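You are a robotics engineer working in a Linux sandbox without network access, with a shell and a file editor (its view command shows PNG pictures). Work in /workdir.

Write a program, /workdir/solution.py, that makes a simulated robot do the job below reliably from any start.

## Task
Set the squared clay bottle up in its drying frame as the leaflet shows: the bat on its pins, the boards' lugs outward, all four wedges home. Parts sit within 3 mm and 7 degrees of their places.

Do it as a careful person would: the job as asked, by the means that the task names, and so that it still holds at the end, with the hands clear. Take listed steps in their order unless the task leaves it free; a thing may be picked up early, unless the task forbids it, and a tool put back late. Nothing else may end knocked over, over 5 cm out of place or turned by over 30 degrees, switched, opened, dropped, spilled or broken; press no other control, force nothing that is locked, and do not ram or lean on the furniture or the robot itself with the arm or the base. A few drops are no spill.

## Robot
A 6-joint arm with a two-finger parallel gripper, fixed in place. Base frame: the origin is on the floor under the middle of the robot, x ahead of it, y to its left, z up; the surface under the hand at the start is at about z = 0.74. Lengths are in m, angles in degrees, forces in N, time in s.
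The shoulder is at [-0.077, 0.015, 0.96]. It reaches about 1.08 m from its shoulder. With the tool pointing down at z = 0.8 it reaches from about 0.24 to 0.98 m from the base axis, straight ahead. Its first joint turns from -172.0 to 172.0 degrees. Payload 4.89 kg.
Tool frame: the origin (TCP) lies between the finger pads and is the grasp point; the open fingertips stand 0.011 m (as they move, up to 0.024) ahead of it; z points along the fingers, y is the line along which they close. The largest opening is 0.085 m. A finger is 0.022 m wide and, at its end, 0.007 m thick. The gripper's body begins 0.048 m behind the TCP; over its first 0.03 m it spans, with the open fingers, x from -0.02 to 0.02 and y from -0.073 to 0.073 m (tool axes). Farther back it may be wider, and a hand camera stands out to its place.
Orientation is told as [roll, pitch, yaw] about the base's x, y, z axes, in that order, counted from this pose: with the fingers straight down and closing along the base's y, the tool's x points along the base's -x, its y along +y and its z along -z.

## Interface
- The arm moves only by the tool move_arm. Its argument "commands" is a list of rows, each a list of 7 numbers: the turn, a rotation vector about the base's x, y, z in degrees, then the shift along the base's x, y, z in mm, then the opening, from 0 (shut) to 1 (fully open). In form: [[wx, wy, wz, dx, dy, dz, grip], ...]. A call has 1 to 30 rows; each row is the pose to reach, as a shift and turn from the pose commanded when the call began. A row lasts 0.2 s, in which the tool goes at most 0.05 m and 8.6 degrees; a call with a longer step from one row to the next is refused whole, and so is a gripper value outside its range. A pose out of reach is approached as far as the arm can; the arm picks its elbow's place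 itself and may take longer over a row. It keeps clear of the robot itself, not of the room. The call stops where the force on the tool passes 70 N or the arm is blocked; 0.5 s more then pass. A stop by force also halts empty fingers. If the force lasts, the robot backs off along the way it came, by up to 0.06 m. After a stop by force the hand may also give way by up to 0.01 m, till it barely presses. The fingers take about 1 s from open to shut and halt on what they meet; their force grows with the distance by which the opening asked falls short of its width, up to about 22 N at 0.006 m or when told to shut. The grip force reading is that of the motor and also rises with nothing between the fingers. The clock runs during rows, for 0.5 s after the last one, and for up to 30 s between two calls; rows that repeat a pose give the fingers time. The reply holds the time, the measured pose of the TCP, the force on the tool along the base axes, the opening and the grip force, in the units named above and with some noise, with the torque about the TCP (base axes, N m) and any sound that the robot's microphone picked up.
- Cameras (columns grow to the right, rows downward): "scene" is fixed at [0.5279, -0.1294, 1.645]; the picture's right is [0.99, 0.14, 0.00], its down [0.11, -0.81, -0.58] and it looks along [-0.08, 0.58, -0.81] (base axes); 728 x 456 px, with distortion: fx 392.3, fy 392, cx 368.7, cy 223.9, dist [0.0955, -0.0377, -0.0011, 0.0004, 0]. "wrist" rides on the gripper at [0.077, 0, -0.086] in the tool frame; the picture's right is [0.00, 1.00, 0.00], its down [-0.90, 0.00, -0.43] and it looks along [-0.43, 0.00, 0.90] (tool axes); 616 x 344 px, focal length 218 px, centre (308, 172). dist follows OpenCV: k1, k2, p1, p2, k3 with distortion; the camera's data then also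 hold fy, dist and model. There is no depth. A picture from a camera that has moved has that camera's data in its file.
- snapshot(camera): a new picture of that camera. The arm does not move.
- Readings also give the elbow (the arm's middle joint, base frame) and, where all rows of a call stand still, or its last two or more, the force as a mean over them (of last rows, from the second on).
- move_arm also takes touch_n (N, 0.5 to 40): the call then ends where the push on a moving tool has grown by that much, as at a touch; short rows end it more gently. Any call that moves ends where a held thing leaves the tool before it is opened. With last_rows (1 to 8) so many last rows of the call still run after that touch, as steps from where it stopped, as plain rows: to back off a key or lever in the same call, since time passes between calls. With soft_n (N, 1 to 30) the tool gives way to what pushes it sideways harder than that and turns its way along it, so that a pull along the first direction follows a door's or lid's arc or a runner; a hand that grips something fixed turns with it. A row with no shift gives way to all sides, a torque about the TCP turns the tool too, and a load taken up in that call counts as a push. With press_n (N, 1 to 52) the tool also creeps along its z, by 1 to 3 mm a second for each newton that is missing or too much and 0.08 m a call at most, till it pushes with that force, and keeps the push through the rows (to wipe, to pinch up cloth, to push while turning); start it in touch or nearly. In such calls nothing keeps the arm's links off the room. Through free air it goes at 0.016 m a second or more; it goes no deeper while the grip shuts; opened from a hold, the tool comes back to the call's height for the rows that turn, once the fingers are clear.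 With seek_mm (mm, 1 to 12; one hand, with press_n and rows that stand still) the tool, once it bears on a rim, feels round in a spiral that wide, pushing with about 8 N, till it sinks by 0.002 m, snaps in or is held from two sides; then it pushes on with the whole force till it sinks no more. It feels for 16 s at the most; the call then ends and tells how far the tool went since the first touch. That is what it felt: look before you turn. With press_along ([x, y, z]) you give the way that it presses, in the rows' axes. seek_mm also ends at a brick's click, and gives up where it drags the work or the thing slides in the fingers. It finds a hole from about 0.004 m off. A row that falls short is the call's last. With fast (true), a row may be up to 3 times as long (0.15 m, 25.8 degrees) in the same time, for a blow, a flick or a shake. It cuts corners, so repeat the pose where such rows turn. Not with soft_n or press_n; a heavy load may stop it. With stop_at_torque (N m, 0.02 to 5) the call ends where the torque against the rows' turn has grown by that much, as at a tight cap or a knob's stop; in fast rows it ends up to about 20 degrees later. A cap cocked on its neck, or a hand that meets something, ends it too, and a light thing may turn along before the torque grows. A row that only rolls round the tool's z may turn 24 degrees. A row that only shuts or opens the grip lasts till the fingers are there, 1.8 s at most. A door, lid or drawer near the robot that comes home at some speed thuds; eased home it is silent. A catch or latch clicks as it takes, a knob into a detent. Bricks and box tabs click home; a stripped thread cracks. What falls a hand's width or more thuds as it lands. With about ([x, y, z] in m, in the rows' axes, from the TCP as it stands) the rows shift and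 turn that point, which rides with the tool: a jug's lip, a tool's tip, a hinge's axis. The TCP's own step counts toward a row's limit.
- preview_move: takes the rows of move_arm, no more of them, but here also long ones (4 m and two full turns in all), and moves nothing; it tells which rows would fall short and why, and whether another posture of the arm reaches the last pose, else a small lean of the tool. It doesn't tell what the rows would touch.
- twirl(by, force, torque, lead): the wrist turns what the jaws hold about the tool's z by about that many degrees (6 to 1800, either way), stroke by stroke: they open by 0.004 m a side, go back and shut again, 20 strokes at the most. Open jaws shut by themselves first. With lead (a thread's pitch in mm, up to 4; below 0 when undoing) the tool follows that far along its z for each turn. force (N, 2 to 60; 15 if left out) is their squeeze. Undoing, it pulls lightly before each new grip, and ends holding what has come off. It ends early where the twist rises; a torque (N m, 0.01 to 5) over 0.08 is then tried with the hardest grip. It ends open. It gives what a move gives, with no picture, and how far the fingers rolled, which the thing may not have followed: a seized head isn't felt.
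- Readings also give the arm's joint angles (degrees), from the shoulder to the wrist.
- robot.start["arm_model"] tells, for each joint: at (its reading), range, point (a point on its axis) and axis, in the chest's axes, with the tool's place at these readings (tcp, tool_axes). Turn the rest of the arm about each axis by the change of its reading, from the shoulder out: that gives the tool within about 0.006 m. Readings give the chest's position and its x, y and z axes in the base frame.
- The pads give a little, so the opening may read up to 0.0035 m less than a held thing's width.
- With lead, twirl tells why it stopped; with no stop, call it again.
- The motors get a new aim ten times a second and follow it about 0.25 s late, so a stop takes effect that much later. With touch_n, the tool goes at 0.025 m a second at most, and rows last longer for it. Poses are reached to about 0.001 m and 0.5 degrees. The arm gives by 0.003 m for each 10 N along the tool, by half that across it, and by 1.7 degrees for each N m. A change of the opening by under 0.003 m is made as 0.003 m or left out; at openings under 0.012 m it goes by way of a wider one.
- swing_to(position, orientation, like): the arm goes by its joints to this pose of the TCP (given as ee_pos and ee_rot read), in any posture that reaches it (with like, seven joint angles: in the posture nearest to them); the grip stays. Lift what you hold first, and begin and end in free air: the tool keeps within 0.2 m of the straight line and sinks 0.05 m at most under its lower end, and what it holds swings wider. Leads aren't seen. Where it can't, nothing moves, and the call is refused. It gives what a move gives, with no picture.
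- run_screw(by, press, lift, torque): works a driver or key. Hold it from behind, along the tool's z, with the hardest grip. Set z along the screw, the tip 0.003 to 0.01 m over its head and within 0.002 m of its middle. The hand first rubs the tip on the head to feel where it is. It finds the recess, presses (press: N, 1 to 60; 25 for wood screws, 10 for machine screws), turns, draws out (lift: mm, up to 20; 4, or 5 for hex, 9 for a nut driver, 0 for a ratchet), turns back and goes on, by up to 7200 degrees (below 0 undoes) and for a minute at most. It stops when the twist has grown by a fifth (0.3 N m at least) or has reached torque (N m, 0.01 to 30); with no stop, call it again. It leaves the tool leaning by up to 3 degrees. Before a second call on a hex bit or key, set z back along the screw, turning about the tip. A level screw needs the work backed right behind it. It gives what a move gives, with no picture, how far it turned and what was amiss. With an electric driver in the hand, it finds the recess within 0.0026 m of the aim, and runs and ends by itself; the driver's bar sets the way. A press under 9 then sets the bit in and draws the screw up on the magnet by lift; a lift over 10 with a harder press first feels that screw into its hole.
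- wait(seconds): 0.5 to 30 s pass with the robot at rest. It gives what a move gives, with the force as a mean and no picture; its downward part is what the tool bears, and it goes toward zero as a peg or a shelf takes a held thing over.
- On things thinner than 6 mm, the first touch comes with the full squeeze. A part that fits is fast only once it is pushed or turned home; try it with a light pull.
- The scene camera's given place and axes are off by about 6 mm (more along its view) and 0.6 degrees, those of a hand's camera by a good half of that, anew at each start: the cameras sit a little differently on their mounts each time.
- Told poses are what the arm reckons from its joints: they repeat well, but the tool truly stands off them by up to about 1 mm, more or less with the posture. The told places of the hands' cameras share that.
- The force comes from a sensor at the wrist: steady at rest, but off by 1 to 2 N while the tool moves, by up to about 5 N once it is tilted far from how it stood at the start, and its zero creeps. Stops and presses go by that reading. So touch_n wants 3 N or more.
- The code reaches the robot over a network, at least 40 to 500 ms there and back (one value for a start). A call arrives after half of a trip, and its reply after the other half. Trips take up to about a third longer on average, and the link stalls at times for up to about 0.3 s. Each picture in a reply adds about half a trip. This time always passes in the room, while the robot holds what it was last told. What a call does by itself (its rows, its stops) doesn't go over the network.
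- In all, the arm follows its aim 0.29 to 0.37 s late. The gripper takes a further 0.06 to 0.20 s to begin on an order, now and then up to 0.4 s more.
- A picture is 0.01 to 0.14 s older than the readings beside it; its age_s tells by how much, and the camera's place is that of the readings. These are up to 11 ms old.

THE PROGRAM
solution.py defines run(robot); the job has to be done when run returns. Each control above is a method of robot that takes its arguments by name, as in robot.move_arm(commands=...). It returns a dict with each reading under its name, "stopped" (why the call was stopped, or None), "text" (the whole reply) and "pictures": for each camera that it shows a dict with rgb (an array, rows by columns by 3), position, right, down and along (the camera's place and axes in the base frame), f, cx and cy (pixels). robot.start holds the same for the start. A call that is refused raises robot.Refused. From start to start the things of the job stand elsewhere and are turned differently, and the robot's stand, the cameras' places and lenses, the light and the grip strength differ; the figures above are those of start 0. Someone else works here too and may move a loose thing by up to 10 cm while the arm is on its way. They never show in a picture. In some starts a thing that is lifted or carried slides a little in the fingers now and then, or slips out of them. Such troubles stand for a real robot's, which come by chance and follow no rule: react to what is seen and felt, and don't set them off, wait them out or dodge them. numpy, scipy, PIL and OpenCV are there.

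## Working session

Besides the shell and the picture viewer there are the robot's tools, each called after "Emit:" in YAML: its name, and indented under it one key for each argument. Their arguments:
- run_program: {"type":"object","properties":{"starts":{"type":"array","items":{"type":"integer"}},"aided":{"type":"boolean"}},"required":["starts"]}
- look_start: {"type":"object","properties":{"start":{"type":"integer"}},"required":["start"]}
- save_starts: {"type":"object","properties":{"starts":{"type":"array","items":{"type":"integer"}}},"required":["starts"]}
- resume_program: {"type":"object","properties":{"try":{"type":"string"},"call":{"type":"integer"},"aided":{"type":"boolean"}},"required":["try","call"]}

Start 0 reads:
t: 0.0
ee_pos: [-0.0089, 0.6282, 1.0178]
ee_rot: [0.0, 0.0, 0.1]
force: [0.0, 0.0, 0.0]
torque: [0.0, 0.0, 0.0]
grip_width: 0.0851
grip_force: 0.0
joint angles: [84.0, 19.1, 0.0, 86.0, 105.1, 90.0, 84.0]
elbow: [0.0679, 0.139, 1.3619]
chest position: [-0.0, 0.0001, 0.96]
chest axes: [[1.0, 0.0, 0.0], [0.0, 1.0, 0.0], [0.0, 0.0, 1.0]]
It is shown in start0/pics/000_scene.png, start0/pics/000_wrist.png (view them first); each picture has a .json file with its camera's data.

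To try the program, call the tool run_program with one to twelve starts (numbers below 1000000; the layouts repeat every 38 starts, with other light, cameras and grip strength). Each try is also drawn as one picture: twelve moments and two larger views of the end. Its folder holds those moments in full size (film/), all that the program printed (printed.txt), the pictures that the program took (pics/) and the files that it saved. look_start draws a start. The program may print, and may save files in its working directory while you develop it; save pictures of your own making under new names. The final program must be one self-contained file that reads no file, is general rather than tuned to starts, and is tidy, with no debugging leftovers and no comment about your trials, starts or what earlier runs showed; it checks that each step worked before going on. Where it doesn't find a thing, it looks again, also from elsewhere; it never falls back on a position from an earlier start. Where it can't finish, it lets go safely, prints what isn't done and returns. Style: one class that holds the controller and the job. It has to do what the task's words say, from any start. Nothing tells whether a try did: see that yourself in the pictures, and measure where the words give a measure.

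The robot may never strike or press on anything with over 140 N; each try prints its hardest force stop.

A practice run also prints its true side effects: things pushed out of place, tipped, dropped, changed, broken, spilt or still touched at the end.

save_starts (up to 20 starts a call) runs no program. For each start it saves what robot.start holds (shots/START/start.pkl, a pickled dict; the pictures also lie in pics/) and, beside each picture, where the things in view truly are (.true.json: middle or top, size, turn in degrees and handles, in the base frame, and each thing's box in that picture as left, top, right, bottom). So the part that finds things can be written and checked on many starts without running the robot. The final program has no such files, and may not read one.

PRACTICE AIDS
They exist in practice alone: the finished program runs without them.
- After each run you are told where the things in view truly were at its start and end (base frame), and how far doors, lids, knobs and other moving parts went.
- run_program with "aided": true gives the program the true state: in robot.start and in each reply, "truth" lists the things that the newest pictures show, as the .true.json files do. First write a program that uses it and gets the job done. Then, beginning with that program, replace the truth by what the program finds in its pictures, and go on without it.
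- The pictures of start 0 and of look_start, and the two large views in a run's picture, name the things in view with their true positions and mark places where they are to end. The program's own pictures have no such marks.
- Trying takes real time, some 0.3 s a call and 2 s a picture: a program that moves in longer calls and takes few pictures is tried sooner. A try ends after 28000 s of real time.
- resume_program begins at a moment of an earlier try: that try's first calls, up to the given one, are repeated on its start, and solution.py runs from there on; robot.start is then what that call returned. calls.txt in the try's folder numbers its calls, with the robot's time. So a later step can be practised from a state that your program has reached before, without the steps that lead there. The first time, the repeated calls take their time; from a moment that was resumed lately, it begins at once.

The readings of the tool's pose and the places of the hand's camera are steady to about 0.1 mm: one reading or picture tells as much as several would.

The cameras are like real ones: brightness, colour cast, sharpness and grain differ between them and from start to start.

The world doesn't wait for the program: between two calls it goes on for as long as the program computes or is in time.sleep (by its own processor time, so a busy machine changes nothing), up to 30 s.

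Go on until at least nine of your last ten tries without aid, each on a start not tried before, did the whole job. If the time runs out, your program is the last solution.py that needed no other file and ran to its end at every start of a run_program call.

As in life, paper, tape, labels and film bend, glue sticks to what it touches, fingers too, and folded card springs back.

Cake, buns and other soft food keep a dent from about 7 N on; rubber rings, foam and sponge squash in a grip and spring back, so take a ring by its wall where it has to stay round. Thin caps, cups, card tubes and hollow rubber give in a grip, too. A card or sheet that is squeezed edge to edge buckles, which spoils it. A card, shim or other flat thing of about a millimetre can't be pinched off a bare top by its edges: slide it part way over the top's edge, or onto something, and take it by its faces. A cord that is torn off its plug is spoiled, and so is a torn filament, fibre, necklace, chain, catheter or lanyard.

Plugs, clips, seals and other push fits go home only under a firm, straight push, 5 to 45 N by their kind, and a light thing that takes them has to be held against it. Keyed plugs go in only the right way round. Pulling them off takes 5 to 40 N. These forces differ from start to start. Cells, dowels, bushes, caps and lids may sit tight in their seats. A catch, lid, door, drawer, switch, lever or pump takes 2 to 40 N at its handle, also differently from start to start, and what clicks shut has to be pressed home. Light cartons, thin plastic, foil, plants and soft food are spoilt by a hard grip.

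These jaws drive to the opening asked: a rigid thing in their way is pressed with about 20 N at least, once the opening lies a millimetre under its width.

```bash
cd /workdir; ls -laR . | head -50; cat start0/pics/*.json; nproc; free -g; python3 -V; pip list 2>/dev/null
```

```text
.:
total 16
drwxr-xr-x  4 agent agent 4096 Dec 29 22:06 .
drwxr-xr-x 22 root  root  4096 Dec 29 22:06 ..
drwxr-xr-x  2 agent agent 4096 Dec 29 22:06 pics
drwxr-xr-x  3 agent agent 4096 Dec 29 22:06 start0

./pics:
total 8
drwxr-xr-x 2 agent agent 4096 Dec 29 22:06 .
drwxr-xr-x 4 agent agent 4096 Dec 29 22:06 ..

./start0:
total 12
drwxr-xr-x 3 agent agent 4096 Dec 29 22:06 .
drwxr-xr-x 4 agent agent 4096 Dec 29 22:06 ..
drwxr-xr-x 2 agent agent 4096 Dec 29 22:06 pics

./start0/pics:
total 884
drwxr-xr-x 2 agent agent   4096 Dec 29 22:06 .
drwxr-xr-x 3 agent agent   4096 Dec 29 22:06 ..
-rw-r--r-- 1 agent agent    276 Jan  1  1970 000_scene.json
-rw-r--r-- 1 agent agent 530371 Jan  1  1970 000_scene.png
-rw-r--r-- 1 agent agent    195 Jan  1  1970 000_wrist.json
-rw-r--r-- 1 agent agent 353642 Jan  1  1970 000_wrist.png
{"position": [0.5279, -0.1294, 1.645], "right": [0.9907, 0.1361, 0.0], "down": [0.1108, -0.8061, -0.5813], "along": [-0.0791, 0.5759, -0.8137], "f": 392.3, "cx": 368.7, "cy": 223.9, "fy": 392.0, "dist": [0.0955, -0.0377, -0.0011, 0.0004, 0], "model": "radial", "age_s": 0.028}{"position": [-0.0859, 0.6292, 1.104], "right": [-0.0002, 1.0, 0.0001], "down": [0.9022, 0.0001, 0.4314], "along": [0.4314, 0.0001, -0.9022], "f": 218.3, "cx": 308.0, "cy": 172.0, "age_s": 0.032}2
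               total        used        free      shared  buff/cache   available
Mem:               3           0           3           0           0           3
Swap:              0           0           0
Python 3.13.15
```

View /workdir/start0/pics/000_scene.png

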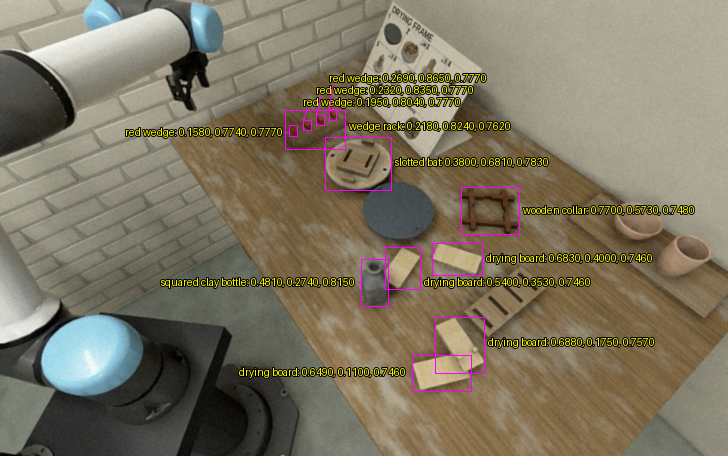

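View /workdir/start0/pics/000_wrist.png

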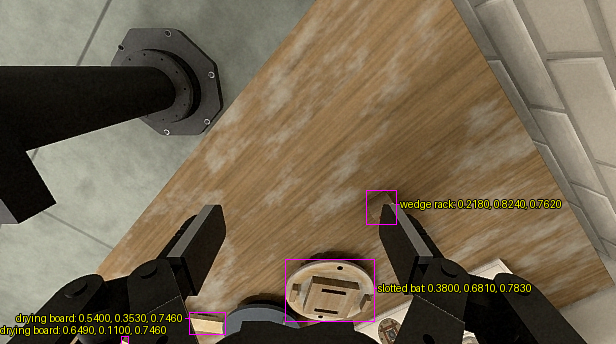

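Emit:
save_starts:
  starts: [0,1,2,3,4,5,6,7,8,9,10,11,12,13,14,15,16,17,18,19]

```text
shots/0: start.pkl, pics/000_scene.true.json, pics/000_wrist.true.json
shots/1: start.pkl, pics/000_scene.true.json, pics/000_wrist.true.json
shots/2: start.pkl, pics/000_scene.true.json, pics/000_wrist.true.json
shots/3: start.pkl, pics/000_scene.true.json, pics/000_wrist.true.json
shots/4: start.pkl, pics/000_scene.true.json, pics/000_wrist.true.json
shots/5: start.pkl, pics/000_scene.true.json, pics/000_wrist.true.json
shots/6: start.pkl, pics/000_scene.true.json, pics/000_wrist.true.json
shots/7: start.pkl, pics/000_scene.true.json, pics/000_wrist.true.json
shots/8: start.pkl, pics/000_scene.true.json, pics/000_wrist.true.json
shots/9: start.pkl, pics/000_scene.true.json, pics/000_wrist.true.json
shots/10: start.pkl, pics/000_scene.true.json, pics/000_wrist.true.json
shots/11: start.pkl, pics/000_scene.true.json, pics/000_wrist.true.json
shots/12: start.pkl, pics/000_scene.true.json, pics/000_wrist.true.json
shots/13: start.pkl, pics/000_scene.true.json, pics/000_wrist.true.json
shots/14: start.pkl, pics/000_scene.true.json, pics/000_wrist.true.json
shots/15: start.pkl, pics/000_scene.true.json, pics/000_wrist.true.json
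shots/16: start.pkl, pics/000_scene.true.json, pics/000_wrist.true.json
shots/17: start.pkl, pics/000_scene.true.json, pics/000_wrist.true.json
shots/18: start.pkl, pics/000_scene.true.json, pics/000_wrist.true.json
shots/19: start.pkl, pics/000_scene.true.json, pics/000_wrist.true.json
```

Emit:
look_start:
  start: 1

```text
t: 0.0
ee_pos: [0.0273, 0.5843, 1.1009]
ee_rot: [0.0, 0.0, 0.0]
force: [0.0, 0.0, 0.0]
torque: [0.0, 0.0, 0.0]
grip_width: 0.0853
grip_force: 0.0
joint angles: [79.9, 10.7, 0.0, 84.3, 95.0, 90.0, 79.9]
elbow: [0.0669, 0.079, 1.3781]
chest position: [0.0, -0.0002, 0.9601]
chest axes: [[1.0, 0.0, 0.0], [0.0, 1.0, 0.0], [0.0, 0.0, 1.0]]
pictures: runs/002_start1/pics/000_scene.png, runs/002_start1/pics/000_wrist.png
```

```bash
cd /workdir; ls -R shots/0 runs; cat shots/0/pics/000_scene.true.json; echo; cat shots/0/pics/000_wrist.true.json; python3 -c "
import pickle
d=pickle.load(open('shots/0/start.pkl','rb'))
for k,v in d.items():
    if k!='pictures': print(k,':',v)
print({k:{a:(b if a!='rgb' else b.shape) for a,b in v.items()} for k,v in d['pictures'].items()})
"; python3 -c "
import numpy, scipy, cv2, PIL; print(numpy.__version__, scipy.__version__, cv2.__version__, PIL.__version__)
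import pkgutil; print([m.name for m in pkgutil.iter_modules() if 'site-packages' in str(m.module_finder)])"; which gcc g++ cc clang
```

```text
runs:
002_start1

runs/002_start1:
pics

runs/002_start1/pics:
000_scene.json
000_scene.png
000_wrist.json
000_wrist.png

shots/0:
pics
start.pkl

shots/0/pics:
000_scene.json
000_scene.png
000_scene.true.json
000_wrist.json
000_wrist.png
000_wrist.true.json
{"time_s": 0.0, "things": [{"name": "slotted bat", "centre": [0.38, 0.681, 0.783], "size": [0.2, 0.2, 0.027], "yaw": -13.0, "tilt": 0, "foot_top_z": [0.77, 0.797], "box": [325, 137, 391, 190]}, {"name": "squared clay bottle", "centre": [0.481, 0.274, 0.815], "size": [0.056, 0.056, 0.15], "yaw": 23.0, "tilt": 0, "foot_top_z": [0.74, 0.89], "box": [361, 259, 388, 306]}, {"name": "wooden collar", "centre": [0.77, 0.573, 0.748], "size": [0.148, 0.148, 0.016], "yaw": -178.0, "tilt": 0, "foot_top_z": [0.74, 0.756], "box": [461, 187, 519, 234]}, {"name": "drying board", "centre": [0.688, 0.175, 0.757], "size": [0.054, 0.018, 0.116], "yaw": -147.0, "tilt": 85, "foot_top_z": [0.74, 0.773], "box": [435, 317, 484, 373]}, {"name": "drying board", "centre": [0.649, 0.11, 0.746], "size": [0.054, 0.018, 0.116], "yaw": -68.0, "tilt": 84, "foot_top_z": [0.732, 0.761], "box": [412, 355, 471, 391]}, {"name": "drying board", "centre": [0.54, 0.353, 0.746], "size": [0.054, 0.018, 0.116], "yaw": -25.0, "tilt": 84, "foot_top_z": [0.732, 0.761], "box": [385, 247, 420, 289]}, {"name": "drying board", "centre": [0.683, 0.4, 0.746], "size": [0.054, 0.018, 0.116], "yaw": 72.0, "tilt": 84, "foot_top_z": [0.732, 0.761], "box": [432, 243, 482, 275]}, {"name": "red wedge", "centre": [0.158, 0.774, 0.777], "size": [0.028, 0.013, 0.054], "yaw": -51.0, "tilt": 0, "foot_top_z": [0.75, 0.804], "box": [289, 125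, 297, 136]}, {"name": "red wedge", "centre": [0.195, 0.804, 0.777], "size": [0.028, 0.013, 0.054], "yaw": -51.0, "tilt": 0, "foot_top_z": [0.75, 0.804], "box": [303, 120, 311, 130]}, {"name": "red wedge", "centre": [0.232, 0.835, 0.777], "size": [0.028, 0.013, 0.054], "yaw": -51.0, "tilt": 0, "foot_top_z": [0.75, 0.804], "box": [316, 114, 324, 125]}, {"name": "red wedge", "centre": [0.269, 0.865, 0.777], "size": [0.028, 0.013, 0.054], "yaw": -51.0, "tilt": 0, "foot_top_z": [0.75, 0.804], "box": [329, 109, 336, 120]}, {"name": "wedge rack", "centre": [0.218, 0.824, 0.762], "size": [0.044, 0.19, 0.044], "yaw": -51.0, "tilt": 0, "foot_top_z": [0.74, 0.784], "box": [285, 110, 345, 149]}]}
{"time_s": 0.0, "things": [{"name": "slotted bat", "centre": [0.38, 0.681, 0.783], "size": [0.2, 0.2, 0.027], "yaw": -13.0, "tilt": 0, "foot_top_z": [0.77, 0.797], "box": [285, 259, 374, 321]}, {"name": "squared clay bottle", "centre": [0.481, 0.274, 0.815], "size": [0.056, 0.056, 0.15], "yaw": 23.0, "tilt": 0, "foot_top_z": [0.74, 0.89]}, {"name": "wooden collar", "centre": [0.77, 0.573, 0.748], "size": [0.148, 0.148, 0.016], "yaw": -178.0, "tilt": 0, "foot_top_z": [0.74, 0.756]}, {"name": "drying board", "centre": [0.688, 0.175, 0.757], "size": [0.054, 0.018, 0.116], "yaw": -147.0, "tilt": 85, "foot_top_z": [0.74, 0.773]}, {"name": "drying board", "centre": [0.649, 0.11, 0.746], "size": [0.054, 0.018, 0.116], "yaw": -68.0, "tilt": 84, "foot_top_z": [0.732, 0.761], "box": [121, 336, 128, 344]}, {"name": "drying board", "centre": [0.54, 0.353, 0.746], "size": [0.054, 0.018, 0.116], "yaw": -25.0, "tilt": 84, "foot_top_z": [0.732, 0.761], "box": [189, 312, 225, 334]}, {"name": "drying board", "centre": [0.683, 0.4, 0.746], "size": [0.054, 0.018, 0.116], "yaw": 72.0, "tilt": 84, "foot_top_z":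 [0.732, 0.761]}, {"name": "red wedge", "centre": [0.158, 0.774, 0.777], "size": [0.028, 0.013, 0.054], "yaw": -51.0, "tilt": 0, "foot_top_z": [0.75, 0.804]}, {"name": "red wedge", "centre": [0.195, 0.804, 0.777], "size": [0.028, 0.013, 0.054], "yaw": -51.0, "tilt": 0, "foot_top_z": [0.75, 0.804]}, {"name": "red wedge", "centre": [0.232, 0.835, 0.777], "size": [0.028, 0.013, 0.054], "yaw": -51.0, "tilt": 0, "foot_top_z": [0.75, 0.804]}, {"name": "red wedge", "centre": [0.269, 0.865, 0.777], "size": [0.028, 0.013, 0.054], "yaw": -51.0, "tilt": 0, "foot_top_z": [0.75, 0.804]}, {"name": "wedge rack", "centre": [0.218, 0.824, 0.762], "size": [0.044, 0.19, 0.044], "yaw": -51.0, "tilt": 0, "foot_top_z": [0.74, 0.784], "box": [366, 190, 396, 224]}]}stopped : None
text : t: 0.0
ee_pos: [-0.0089, 0.6282, 1.0178]
ee_rot: [0.0, 0.0, 0.1]
force: [0.0, 0.0, 0.0]
torque: [0.0, 0.0, 0.0]
grip_width: 0.0851
grip_force: 0.0
joint angles: [84.0, 19.1, 0.0, 86.0, 105.1, 90.0, 84.0]
elbow: [0.0679, 0.139, 1.3619]
chest position: [-0.0, 0.0001, 0.96]
chest axes: [[1.0, 0.0, 0.0], [0.0, 1.0, 0.0], [0.0, 0.0, 1.0]]
t : 0.0
ee_pos : [-0.0089, 0.6282, 1.0178]
ee_rot : [0.0, 0.0, 0.1]
force : [0.0, 0.0, 0.0]
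torque : [0.0, 0.0, 0.0]
grip_width : 0.0851
grip_force : 0.0
joint angles : [84.0, 19.1, 0.0, 86.0, 105.1, 90.0, 84.0]
elbow : [0.0679, 0.139, 1.3619]
chest position : [-0.0, 0.0001, 0.96]
chest axes : [[1.0, 0.0, 0.0], [0.0, 1.0, 0.0], [0.0, 0.0, 1.0]]
arm_model : {'at': [84.03, 19.1, 0.0, 85.96, 105.09, 90.04, 83.95], 'range': [[-170.0, 170.0], [-95.0, 112.0], [0.0, 0.0], [2.0, 164.0], [-66.0, 273.0], [-170.0, 170.0], [-175.0, 175.0]], 'point': [[0.06, 0.0, 0.0], [-0.0773, 0.0144, 0.0], [-0.0773, 0.0144, 0.0], [0.0675, 0.1391, 0.4016], [0.1069, 0.5156, 0.2997], [-0.0194, 0.5288, 0.2997], [-0.0089, 0.6283, 0.1998]], 'axis': [[0.0, 0.0, 1.0], [-0.9946, 0.1041, 0.0], [0.0, 0.0, 0.0], [-0.9946, 0.1041, 0.0], [0.9946, -0.1041, 0.0], [-0.1041, -0.9946, -0.0005], [0.0008, 0.0004, -1.0]], 'slides': [False, False, False, False, False, False, False], 'tcp': [-0.0088, 0.6283, 0.0577], 'tool_axes': [[-1.0, -0.0013, -0.0008], [-0.0013, 1.0, 0.0004], [0.0008, 0.0004, -1.0]]}
{'scene': {'position': array([ 0.5279, -0.1294,  1.645 ]), 'right': array([0.9907, 0.1361, 0.    ]), 'down': array([ 0.1108, -0.8061, -0.5813]), 'along': array([-0.0791,  0.5759, -0.8137]), 'f': 392.3, 'cx': 368.7, 'cy': 223.9, 'fy': 392.0, 'dist': array([ 0.0955, -0.0377, -0.0011,  0.0004,  0.    ]), 'model': 'radial', 'age_s': 0.028, 'rgb': (456, 728, 3)}, 'wrist': {'position': array([-0.0859,  0.6292,  1.104 ]), 'right': array([-2.e-04,  1.e+00,  1.e-04]), 'down': array([9.022e-01, 1.000e-04, 4.314e-01]), 'along': array([ 4.314e-01,  1.000e-04, -9.022e-01]), 'f': 218.3, 'cx': 308.0, 'cy': 172.0, 'age_s': 0.032, 'rgb': (344, 616, 3)}}
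2.3.5 1.16.1 4.12.0 12.3.0
['OpenGL', 'PIL', 'absl', 'etils', 'fsspec', 'glfw', 'importlib_resources', 'mujoco', 'numpy', 'scipy', 'typing_extensions', 'zipp']which: no gcc in (/usr/local/sbin:/usr/local/bin:/usr/sbin:/usr/bin:/sbin:/bin)
which: no g++ in (/usr/local/sbin:/usr/local/bin:/usr/sbin:/usr/bin:/sbin:/bin)
which: no cc in (/usr/local/sbin:/usr/local/bin:/usr/sbin:/usr/bin:/sbin:/bin)
which: no clang in (/usr/local/sbin:/usr/local/bin:/usr/sbin:/usr/bin:/sbin:/bin)
```

View /workdir/runs/002_start1/pics/000_scene.png

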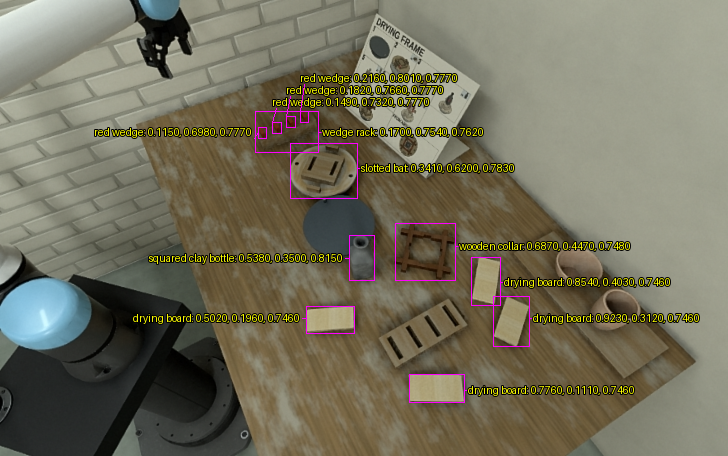

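```bash
cd /workdir; mkdir -p w; cat > w/mont.py <<'E'
import sys, cv2, numpy as np
def mont(files, out, cols=2, scale=1.0, crop=None, label=True):
    ims=[]
    for f in files:
        im=cv2.imread(f) if isinstance(f,str) else f
        if crop: im=im[crop[1]:crop[3],crop[0]:crop[2]]
        im=cv2.resize(im,None,fx=scale,fy=scale,interpolation=cv2.INTER_CUBIC if scale>=1 else cv2.INTER_AREA)
        if label and isinstance(f,str): cv2.putText(im,f[-34:],(3,12),0,0.4,(0,255,255),1)
        ims.append(im)
    h=max(i.shape[0] for i in ims); w=max(i.shape[1] for i in ims)
    rows=(len(ims)+cols-1)//cols
    M=np.zeros((rows*h,cols*w,3),np.uint8)
    for k,i in enumerate(ims): M[k//cols*h:k//cols*h+i.shape[0],k%cols*w:k%cols*w+i.shape[1]]=i
    cv2.imwrite(out,M)
if __name__=='__main__':
    mont(sys.argv[4:],sys.argv[1],int(sys.argv[2]),float(sys.argv[3]))
E
python3 w/mont.py w/m1.png 2 1.1 shots/{2,3,4,5,6,7}/pics/000_scene.png;python3 w/mont.py w/m2.png 2 1.1 shots/{8,9,10,11,12,13}/pics/000_scene.png
```

```text
(no output)
```

View /workdir/w/m1.png

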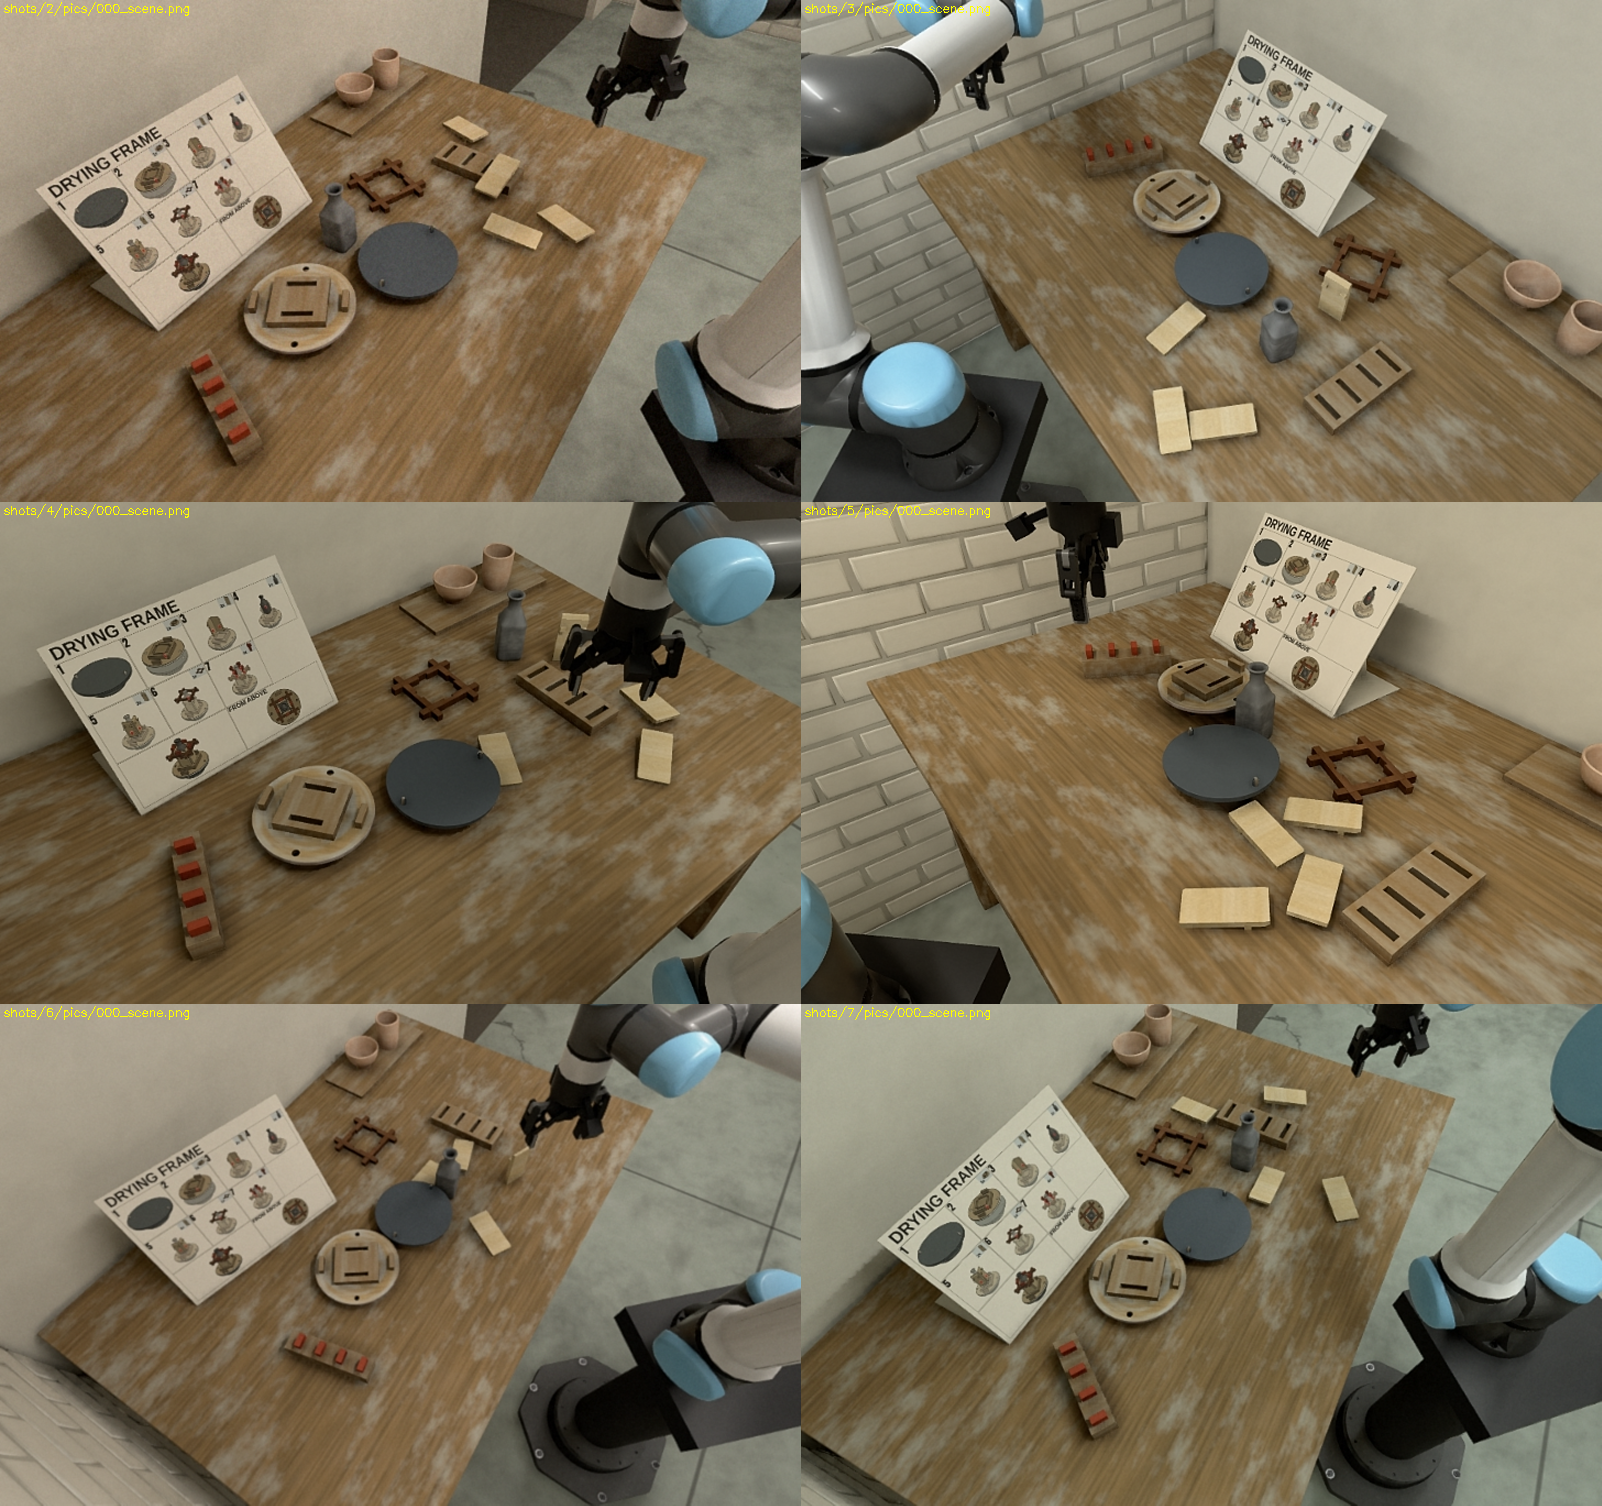

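View /workdir/w/m2.png

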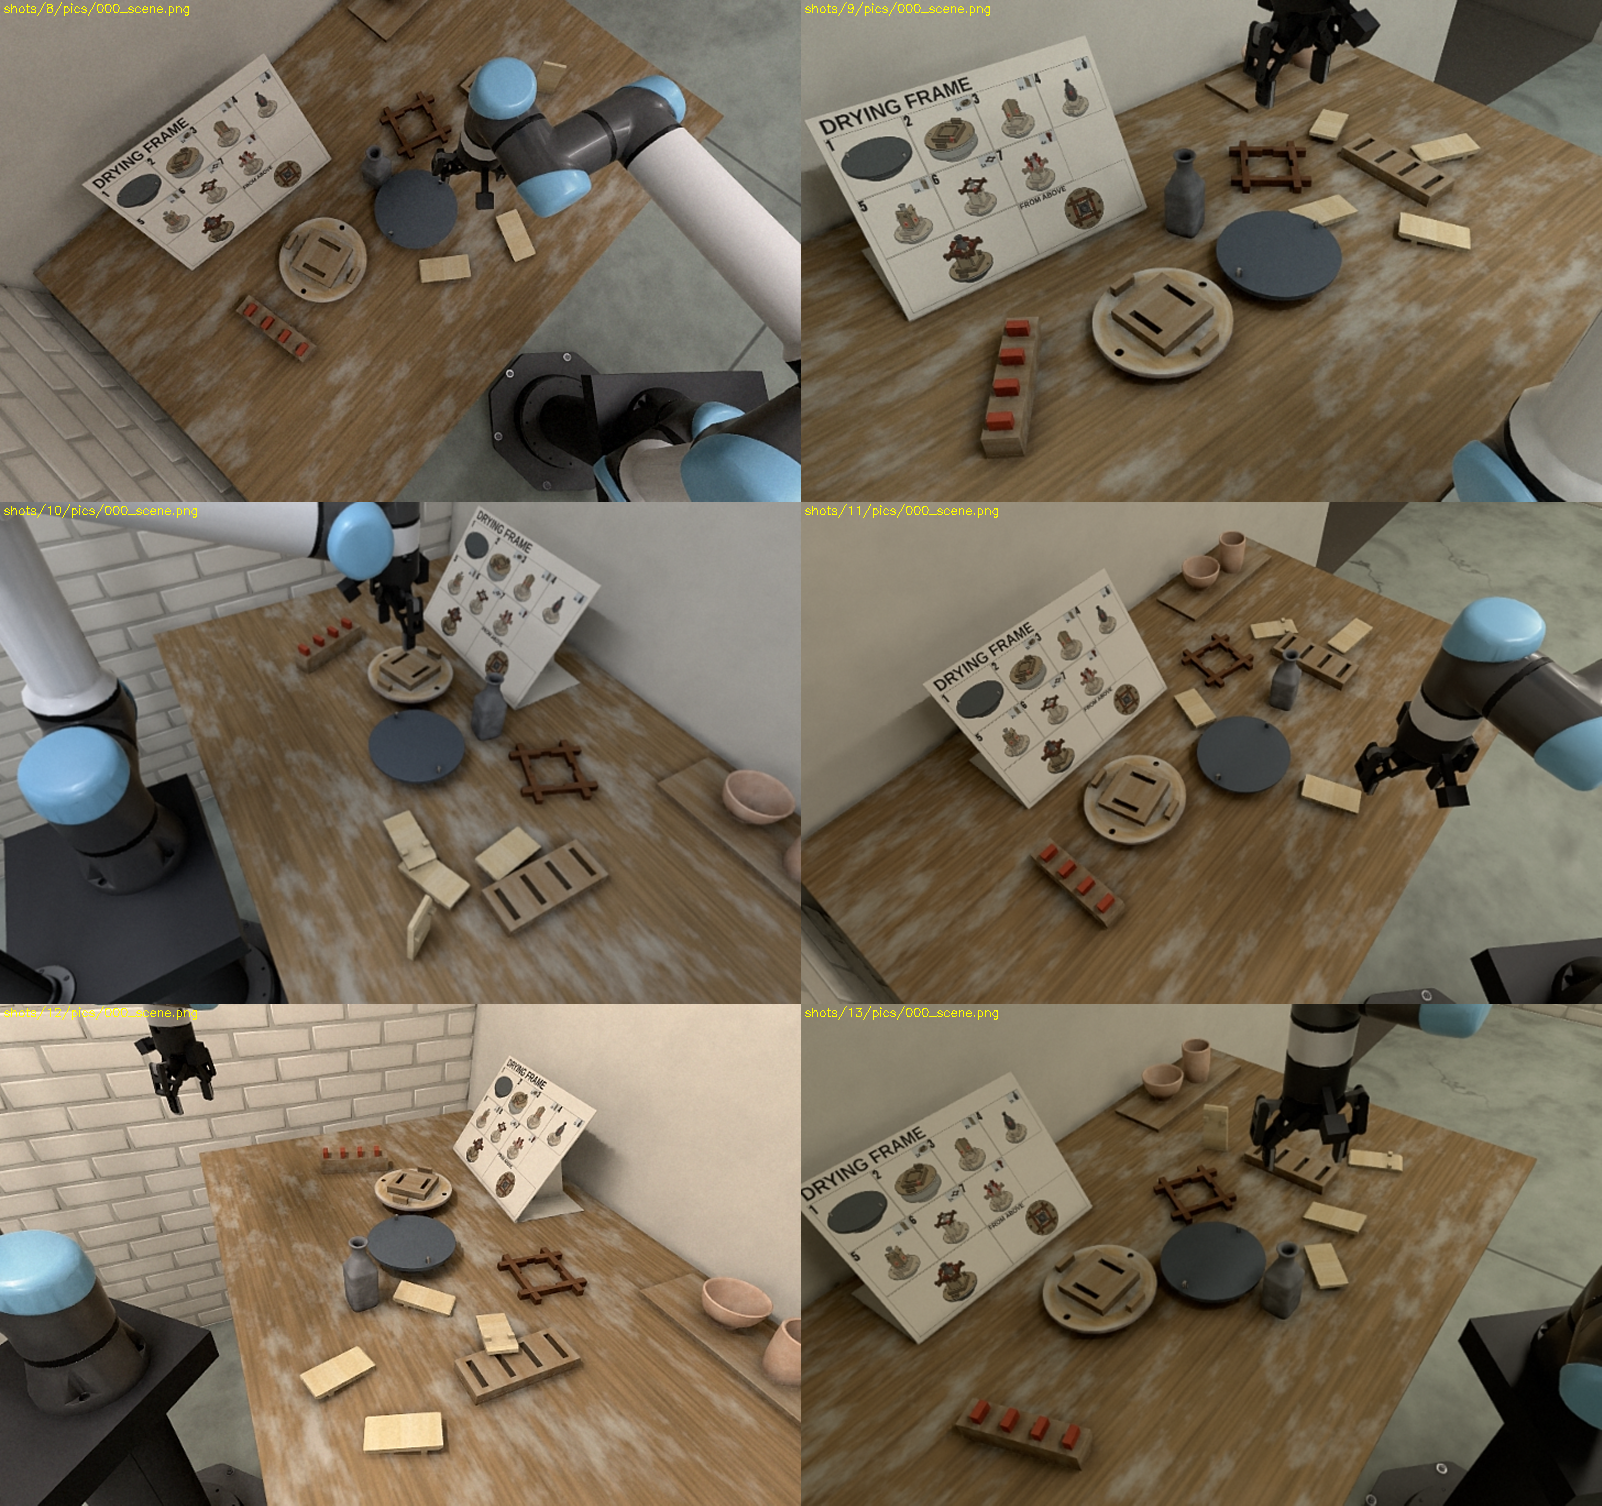

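Emit:
save_starts:
  starts: [20,21,22,23,24,25,26,27,28,29,30,31,32,33,34,35,36,37]

```text
shots/20: start.pkl, pics/000_scene.true.json, pics/000_wrist.true.json
shots/21: start.pkl, pics/000_scene.true.json, pics/000_wrist.true.json
shots/22: start.pkl, pics/000_scene.true.json, pics/000_wrist.true.json
shots/23: start.pkl, pics/000_scene.true.json, pics/000_wrist.true.json
shots/24: start.pkl, pics/000_scene.true.json, pics/000_wrist.true.json
shots/25: start.pkl, pics/000_scene.true.json, pics/000_wrist.true.json
shots/26: start.pkl, pics/000_scene.true.json, pics/000_wrist.true.json
shots/27: start.pkl, pics/000_scene.true.json, pics/000_wrist.true.json
shots/28: start.pkl, pics/000_scene.true.json, pics/000_wrist.true.json
shots/29: start.pkl, pics/000_scene.true.json, pics/000_wrist.true.json
shots/30: start.pkl, pics/000_scene.true.json, pics/000_wrist.true.json
shots/31: start.pkl, pics/000_scene.true.json, pics/000_wrist.true.json
shots/32: start.pkl, pics/000_scene.true.json, pics/000_wrist.true.json
shots/33: start.pkl, pics/000_scene.true.json, pics/000_wrist.true.json
shots/34: start.pkl, pics/000_scene.true.json, pics/000_wrist.true.json
shots/35: start.pkl, pics/000_scene.true.json, pics/000_wrist.true.json
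shots/36: start.pkl, pics/000_scene.true.json, pics/000_wrist.true.json
shots/37: start.pkl, pics/000_scene.true.json, pics/000_wrist.true.json
```

```bash
cd /workdir; cat > w/tab.py <<'E'
import json,pickle
for s in range(38):
    T={}
    for c in ('scene','wrist'):
        for t in json.load(open(f'shots/{s}/pics/000_{c}.true.json'))['things']:
            T[(t['name'],tuple(t['centre']))]=t
    d=pickle.load(open(f'shots/{s}/start.pkl','rb'))
    sh={'slotted bat':'bat','squared clay bottle':'bot','wooden collar':'col','drying board':'B','wedge rack':'wr'}
    o=[]
    w=0
    for t in T.values():
        if t['name']=='red wedge': w+=1; continue
        n=sh.get(t['name'],t['name'])
        if n=='B': o.append('B(%d,%d,%d y%d t%d)'%(*[round(1000*x) for x in t['centre']],t['yaw'],t['tilt']))
        else: o.append('%s(%d,%d y%d)'%(n,*[round(1000*x) for x in t['centre'][:2]],t['yaw']))
    print(s,'ee',[round(x,2) for x in d['ee_pos']],round(d['ee_rot'][2]),' '.join(o),w)
E
python3 w/tab.py; python3 - <<'E'
import json
S=set()
for s in range(38):
    for t in json.load(open(f'/workdir/shots/{s}/pics/000_scene.true.json'))['things']:
        S.add((t['name'],tuple(t['size']),tuple(sorted(t.keys())), t['centre'][2] if 'board' not in t['name'] else 0))
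for x in sorted(S): print(x)
E
```

```text
0 ee [-0.01, 0.63, 1.02] 0 bat(380,681 y-13) bot(481,274 y23) col(770,573 y-178) B(688,175,757 y-147 t85) B(649,110,746 y-68 t84) B(540,353,746 y-25 t84) B(683,400,746 y72 t84) wr(218,824 y-51) 4
1 ee [0.03, 0.58, 1.1] 0 bat(341,620 y0) bot(538,350 y25) col(687,447 y93) B(502,196,746 y108 t84) B(776,111,746 y104 t84) B(854,403,746 y180 t84) B(923,312,746 y-12 t84) wr(170,754 y-44) 4
2 ee [0.53, 0.07, 1.05] 0 bat(444,658 y-10) bot(622,570 y137) col(779,446 y-65) B(575,210,746 y143 t84) B(953,213,746 y-63 t84) B(579,92,746 y-69 t84) B(734,196,770 y45 t78) board rack(795,223 y-45) 4
3 ee [-0.06, 0.64, 1.03] 0 bat(319,637 y-38) bot(573,289 y32) col(736,514 y161) B(373,306,746 y143 t84) B(488,119,746 y103 t84) B(397,112,746 y-162 t84) B(673,386,798 y-33 t0) wr(161,776 y-64) 4
4 ee [0.44, 0.22, 1.02] 0 bat(357,650 y-6) bot(868,339 y9) col(721,485 y-45) B(580,70,746 y80 t84) B(854,215,798 y-89 t0) B(727,61,746 y-62 t84) B(536,349,746 y107 t84) board rack(725,223 y-45) 4
5 ee [0.18, 0.54, 1.04] 0 bat(321,763 y-41) bot(424,643 y-34) col(610,561 y-64) B(543,438,746 y82 t84) B(408,248,746 y94 t84) B(455,387,746 y-138 t84) B(527,293,746 y-14 t84) wr(133,855 y-73) 4
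6 ee [0.43, 0.26, 1.07] 0 bat(400,680 y-10) bot(592,409 y-30) col(811,591 y43) B(695,339,746 y-116 t84) B(432,339,746 y106 t84) B(640,449,746 y-136 t84) B(590,224,798 y113 t0) 4
7 ee [0.56, 0.05, 1.01] 0 bat(360,623 y-24) bot(621,297 y-40) col(711,454 y49) B(802,113,746 y160 t84) B(825,363,746 y-52 t84) B(439,122,746 y84 t84) B(528,269,746 y-131 t84) board rack(725,223 y-45) 4
8 ee [0.52, 0.39, 1.07] 0 bat(440,699 y-31) bot(648,570 y144) col(782,471 y-65) B(412,419,746 y4 t84) B(656,258,798 y115 t0) B(868,146,798 y73 t0) B(486,248,746 y110 t84) 4
9 ee [0.56, -0.02, 1.09] 0 bat(593,169 y-82) bot(757,-7 y-154) col(782,-235 y-41) B(801,-426,746 y-153 t84) B(599,-530,746 y-27 t84) B(468,-310,746 y125 t84) B(622,-207,746 y170 t84) 4
10 ee [0.57, 0.07, 1.02] 0 bat(684,211 y-74) bot(751,-7 y168) col(798,-168 y157) B(395,-337,798 y32 t0) B(468,-253,746 y18 t84) B(467,-170,756 y176 t84) B(606,-279,746 y-79 t84) wr(564,412 y-69) leaflet(943,224 y-90) 4
11 ee [0.35, 0.27, 1.01] 0 bat(508,674 y-32) bot(753,325 y150) col(900,461 y-57) B(486,280,746 y156 t84) B(997,300,749 y-175 t90) B(942,112,746 y38 t84) B(747,533,746 y-68 t84) 4
12 ee [-0.12, 0.5, 1.02] 0 bat(294,738 y-2) bot(338,342 y48) col(654,552 y-52) B(523,105,746 y113 t84) B(381,166,746 y-30 t84) B(454,386,746 y-87 t84) B(606,343,766 y-155 t74) 4
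13 ee [0.26, 0.41, 1.09] 0 bat(350,725 y-43) bot(281,409 y133) col(600,519 y-163) B(751,448,798 y-113 t0) B(643,100,749 y158 t90) B(352,305,746 y-92 t84) B(475,248,746 y-38 t84) 4
14 ee [0.52, 0.34, 1.04] 0 bat(278,560 y-21) bot(496,317 y63) col(690,400 y-52) B(815,544,746 y122 t84) B(788,108,746 y-50 t84) B(514,597,746 y49 t84) B(569,194,746 y5 t84) board rack(725,223 y-45) 4
15 ee [0.35, 0.29, 1.04] 0 bat(262,703 y-21) bot(371,421 y37) col(689,531 y-52) B(506,462,746 y87 t84) B(760,450,749 y-102 t83) B(430,270,746 y12 t84) B(697,132,746 y-6 t84) board rack(689,329 y-45) 4
16 ee [0.31, 0.49, 1.11] 0 bat(369,665 y-53) bot(564,292 y11) col(734,528 y94) B(578,83,798 y61 t0) B(899,384,746 y18 t84) B(639,393,746 y107 t84) B(573,172,746 y138 t84) 4
17 ee [0.59, -0.13, 1.01] 0 bat(588,189 y-90) bot(424,-117 y-48) col(842,-191 y53) B(809,-393,746 y-2 t84) B(432,-298,746 y130 t84) B(616,-226,746 y-47 t84) B(395,-412,746 y-100 t84) board rack(620,-405 y-90) 4
18 ee [0.54, 0.07, 1.06] 0 bat(347,845 y-44) bot(427,285 y-82) col(672,564 y-22) B(583,389,746 y38 t84) B(829,332,798 y-49 t0) B(367,419,746 y123 t84) B(708,163,746 y104 t84) 4
19 ee [0.34, 0.43, 1.07] 0 bat(426,643 y-52) bot(361,470 y92) col(712,483 y-5) B(503,297,798 y81 t0) B(753,306,746 y134 t84) B(664,391,754 y-60 t91) B(440,181,746 y-14 t84) 4
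20 ee [0.12, 0.46, 1.01] 0 bat(231,576 y-43) bot(383,272 y46) col(662,532 y176) B(668,42,749 y-157 t90) B(502,137,746 y142 t84) B(813,220,746 y115 t84) B(413,124,749 y166 t90) wr(132,714 y-36) 4
21 ee [0.53, 0.17, 1.08] 0 bat(299,617 y-29) bot(394,249 y168) col(697,382 y-46) B(478,174,746 y134 t84) B(556,77,746 y-104 t84) B(840,437,746 y-129 t84) B(656,532,746 y-7 t84) board rack(725,223 y-45) 4
22 ee [0.53, 0.17, 1.03] 0 bat(291,631 y-34) bot(460,237 y-112) col(737,518 y-83) B(743,252,806 y-35 t0) B(580,349,746 y157 t84) B(554,171,746 y74 t84) B(722,93,798 y46 t0) board rack(790,319 y-35) 4
23 ee [0.42, 0.47, 1.1] 0 bat(377,707 y-51) bot(474,315 y-173) col(685,466 y-44) B(842,330,749 y138 t90) B(604,267,769 y-135 t67) B(595,586,746 y59 t84) B(813,215,746 y-43 t84) 4
24 ee [0.56, 0.02, 1.11] 0 bat(395,681 y-29) bot(781,124 y-149) col(822,569 y70) B(465,404,746 y125 t84) B(984,445,746 y22 t84) B(614,329,746 y7 t84) B(689,471,746 y-124 t84) 4
25 ee [0.55, -0.05, 1.02] 0 bat(427,625 y-35) bot(608,519 y-13) col(803,432 y71) B(589,267,746 y158 t84) B(812,-17,746 y121 t84) B(930,296,746 y-90 t84) B(840,18,764 y-64 t85) board rack(795,152 y-45) 4
26 ee [0.2, 0.5, 1.0] 0 bat(434,601 y-31) bot(353,404 y-135) col(771,431 y54) B(766,24,798 y-145 t0) B(521,155,746 y17 t84) B(940,358,746 y81 t84) B(656,307,746 y-43 t84) wr(295,762 y-44) 4
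27 ee [0.54, 0.14, 1.04] 0 bat(454,757 y-24) bot(657,679 y21) col(814,529 y-31) B(735,137,749 y161 t90) B(674,364,798 y-42 t0) B(813,139,749 y150 t90) B(446,282,746 y76 t84) 4
28 ee [0.15, 0.43, 1.07] 0 bat(278,741 y-35) bot(545,398 y116) col(688,591 y-179) B(317,447,746 y-2 t84) B(588,94,760 y66 t90) B(505,215,749 y-159 t90) B(600,128,746 y-24 t84) 4
29 ee [0.56, -0.0, 1.02] 0 bat(411,694 y-13) bot(415,354 y-59) col(600,341 y133) B(874,376,746 y-28 t84) B(908,284,749 y158 t90) B(642,534,746 y-63 t84) B(857,158,746 y-69 t84) board rack(760,258 y-45) 4
30 ee [0.37, 0.27, 1.05] 0 bat(354,724 y-27) bot(685,184 y95) col(713,579 y-2) B(848,467,746 y44 t84) B(634,327,746 y124 t84) B(402,405,746 y-141 t84) B(501,375,746 y135 t84) 4
31 ee [0.59, 0.11, 1.07] 0 bat(262,663 y-28) bot(536,392 y41) col(748,566 y-121) B(797,207,746 y-51 t84) B(543,129,746 y64 t84) B(347,338,746 y49 t84) B(554,289,746 y-45 t84) board rack(725,294 y-45) 4
32 ee [0.2, 0.4, 1.1] 0 bat(400,607 y-38) bot(537,201 y31) col(636,332 y161) B(754,411,752 y129 t95) B(901,290,746 y-26 t84) B(766,13,746 y-81 t84) B(832,107,746 y124 t84) 4
33 ee [0.32, 0.42, 1.02] 0 bat(296,752 y-18) bot(351,286 y-104) col(566,548 y-133) B(730,480,746 y-102 t84) B(613,119,746 y121 t84) B(464,226,746 y7 t84) B(610,406,746 y-34 t84) board rack(654,294 y-45) 4
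34 ee [0.46, 0.4, 1.02] 0 bat(271,709 y1) bot(508,358 y29) col(603,490 y-40) B(757,249,746 y-48 t84) B(616,167,746 y-80 t84) B(290,373,746 y31 t84) B(500,157,746 y13 t84) board rack(654,293 y-45) 4
35 ee [0.41, 0.22, 1.06] 0 bat(287,648 y0) bot(388,320 y127) col(603,503 y-131) B(375,178,746 y-31 t84) B(553,297,746 y-37 t84) B(769,62,749 y-169 t90) B(769,392,746 y50 t84) board rack(689,258 y-45) 4
36 ee [0.51, 0.32, 1.05] 0 bat(348,559 y-27) bot(660,299 y81) col(751,432 y32) B(942,177,746 y12 t84) B(633,127,746 y152 t84) B(957,408,746 y98 t84) B(441,277,746 y78 t84) board rack(795,223 y-45) 4
37 ee [0.56, 0.02, 1.05] 0 bat(384,537 y-24) bot(644,383 y-168) col(439,129 y149) B(582,24,798 y-36 t0) B(543,184,753 y132 t98) B(702,28,746 y77 t84) B(926,295,746 y-121 t84) board rack(795,152 y-45) 4
('board rack', (0.076, 0.2, 0.026), ('box', 'centre', 'foot_top_z', 'name', 'size', 'tilt', 'yaw'), 0)
('drying board', (0.054, 0.018, 0.116), ('box', 'centre', 'foot_top_z', 'name', 'size', 'tilt', 'yaw'), 0)
('drying board', (0.054, 0.018, 0.116), ('centre', 'foot_top_z', 'name', 'size', 'tilt', 'yaw'), 0)
('leaflet', (0.42, 0.193, 0.265), ('box', 'centre', 'foot_top_z', 'name', 'size', 'tilt', 'yaw'), 0.873)
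('red wedge', (0.028, 0.013, 0.054), ('box', 'centre', 'foot_top_z', 'name', 'size', 'tilt', 'yaw'), 0.777)
('slotted bat', (0.2, 0.2, 0.027), ('box', 'centre', 'foot_top_z', 'name', 'size', 'tilt', 'yaw'), 0.783)
('squared clay bottle', (0.056, 0.056, 0.15), ('box', 'centre', 'foot_top_z', 'name', 'size', 'tilt', 'yaw'), 0.815)
('wedge rack', (0.044, 0.19, 0.044), ('box', 'centre', 'foot_top_z', 'name', 'size', 'tilt', 'yaw'), 0.762)
('wooden collar', (0.148, 0.148, 0.016), ('box', 'centre', 'foot_top_z', 'name', 'size', 'tilt', 'yaw'), 0.748)
```

```bash
cd /workdir; cat > w/base.py <<'E'
import numpy as np, time, pickle, json
from scipy.spatial.transform import Rotation as Rot
R0=np.diag([-1.,1.,-1.])
def rpy2R(r): return Rot.from_euler('xyz',r,degrees=True).as_matrix()@R0
def R2rpy(R): return Rot.from_matrix(R@R0).as_euler('xyz',degrees=True)
def rv(v): return Rot.from_rotvec(v,degrees=True).as_matrix()
def Rz(a): return rv([0,0,a])
CAM=np.array([0.077,0,-0.086])
class Arm:
    def __init__(s,robot):
        s.robot=robot; s.last=robot.start
        s.p=np.array(s.last['ee_pos'],float); s.R=rpy2R(s.last['ee_rot']); s.g=1.0
        s.log=[]
    def sync(s):
        s.p=np.array(s.last['ee_pos'],float); s.R=rpy2R(s.last['ee_rot'])
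    def go(s,p=None,R=None,g=None,step=0.04,ang=8,hold=1,**kw):
        p=s.p if p is None else np.array(p,float); R=s.R if R is None else R; g=s.g if g is None else g
        w=Rot.from_matrix(R@s.R.T).as_rotvec(degrees=True); d=p-s.p
        n=int(max(1,np.ceil(np.linalg.norm(d)/step),np.ceil(np.linalg.norm(w)/ang)))
        while n>0:
            m=min(n,28)
            rows=[list(w*k/n)+list(1000*d*k/n)+[g] for k in range(1,m+1)]
            if m==n: rows+=[rows[-1]]*min(hold,30-m)
            s.last=s.robot.move_arm(commands=[[float(x) for x in r] for r in rows],**kw)
            s.g=g
            if s.last['stopped']:
                print('stopped',s.last['text']); s.sync(); return s.last
            s.p=s.p+d*m/n; s.R=rv(w*m/n)@s.R
            d=d*(n-m)/n; w=w*(n-m)/n; n-=m
        return s.last
    def snap(s,cam='wrist',name=None):
        r=s.robot.snapshot(camera=cam)
        s.log.append((name,r))
        return r
    def view(s,target,dist,az,tilt,off=12):
        """camera at dist from target; ray tilted from vertical toward az; target off degrees above the picture centre"""
        R=Rz(az)@rv([0,-(tilt-25.5+off),0])@R0
        ray=Rz(az)@np.array([np.sin(np.radians(tilt)),0,-np.cos(np.radians(tilt))])
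        c=np.array(target)-dist*ray
        return c-R@CAM,R
    def save(s,fn='log.pkl'):
        pickle.dump(s.log,open(fn,'wb'))
E
cat w/base.py > solution.py; cat >> solution.py <<'E'
def run(robot):
    import os
    print(os.getcwd(), os.listdir('.'), [a for a in dir(robot) if not a.startswith('_')])
    a=Arm(robot)
    r=a.go(a.p+[0,0,0.05]); print(r['text'], r.keys(), r['pictures'].keys())
    for y in (0.224,0.34,0.24,0.12):
        p,R=a.view([0.93,y,0.88],0.27 if y==0.224 else 0.2,0,58,10)
        print(p,R2rpy(R))
        a.go(p,R); print(a.last['text']); a.snap()
    a.go([0.6,0.1,1.05],rpy2R([0,0,0]))
    for t,d in (([0.684,0.211,0.79],0.24),([0.645,-0.005,0.79],0.33),([0.798,-0.168,0.75],0.22),([0.564,0.412,0.78],0.2),([0.467,-0.2,0.75],0.25)):
        for az,tilt in ((0,5),(0,40)):
            p,R=a.view(t,d,az,tilt,12)
            a.go([p[0],p[1],max(p[2],a.p[2],0.96)],R); a.go(p,R); r=a.snap(); a.go([p[0],p[1],max(p[2],0.96)],R)
    print(r['text'],r.keys())
    a.save()
E
```

```text
(no output)
```

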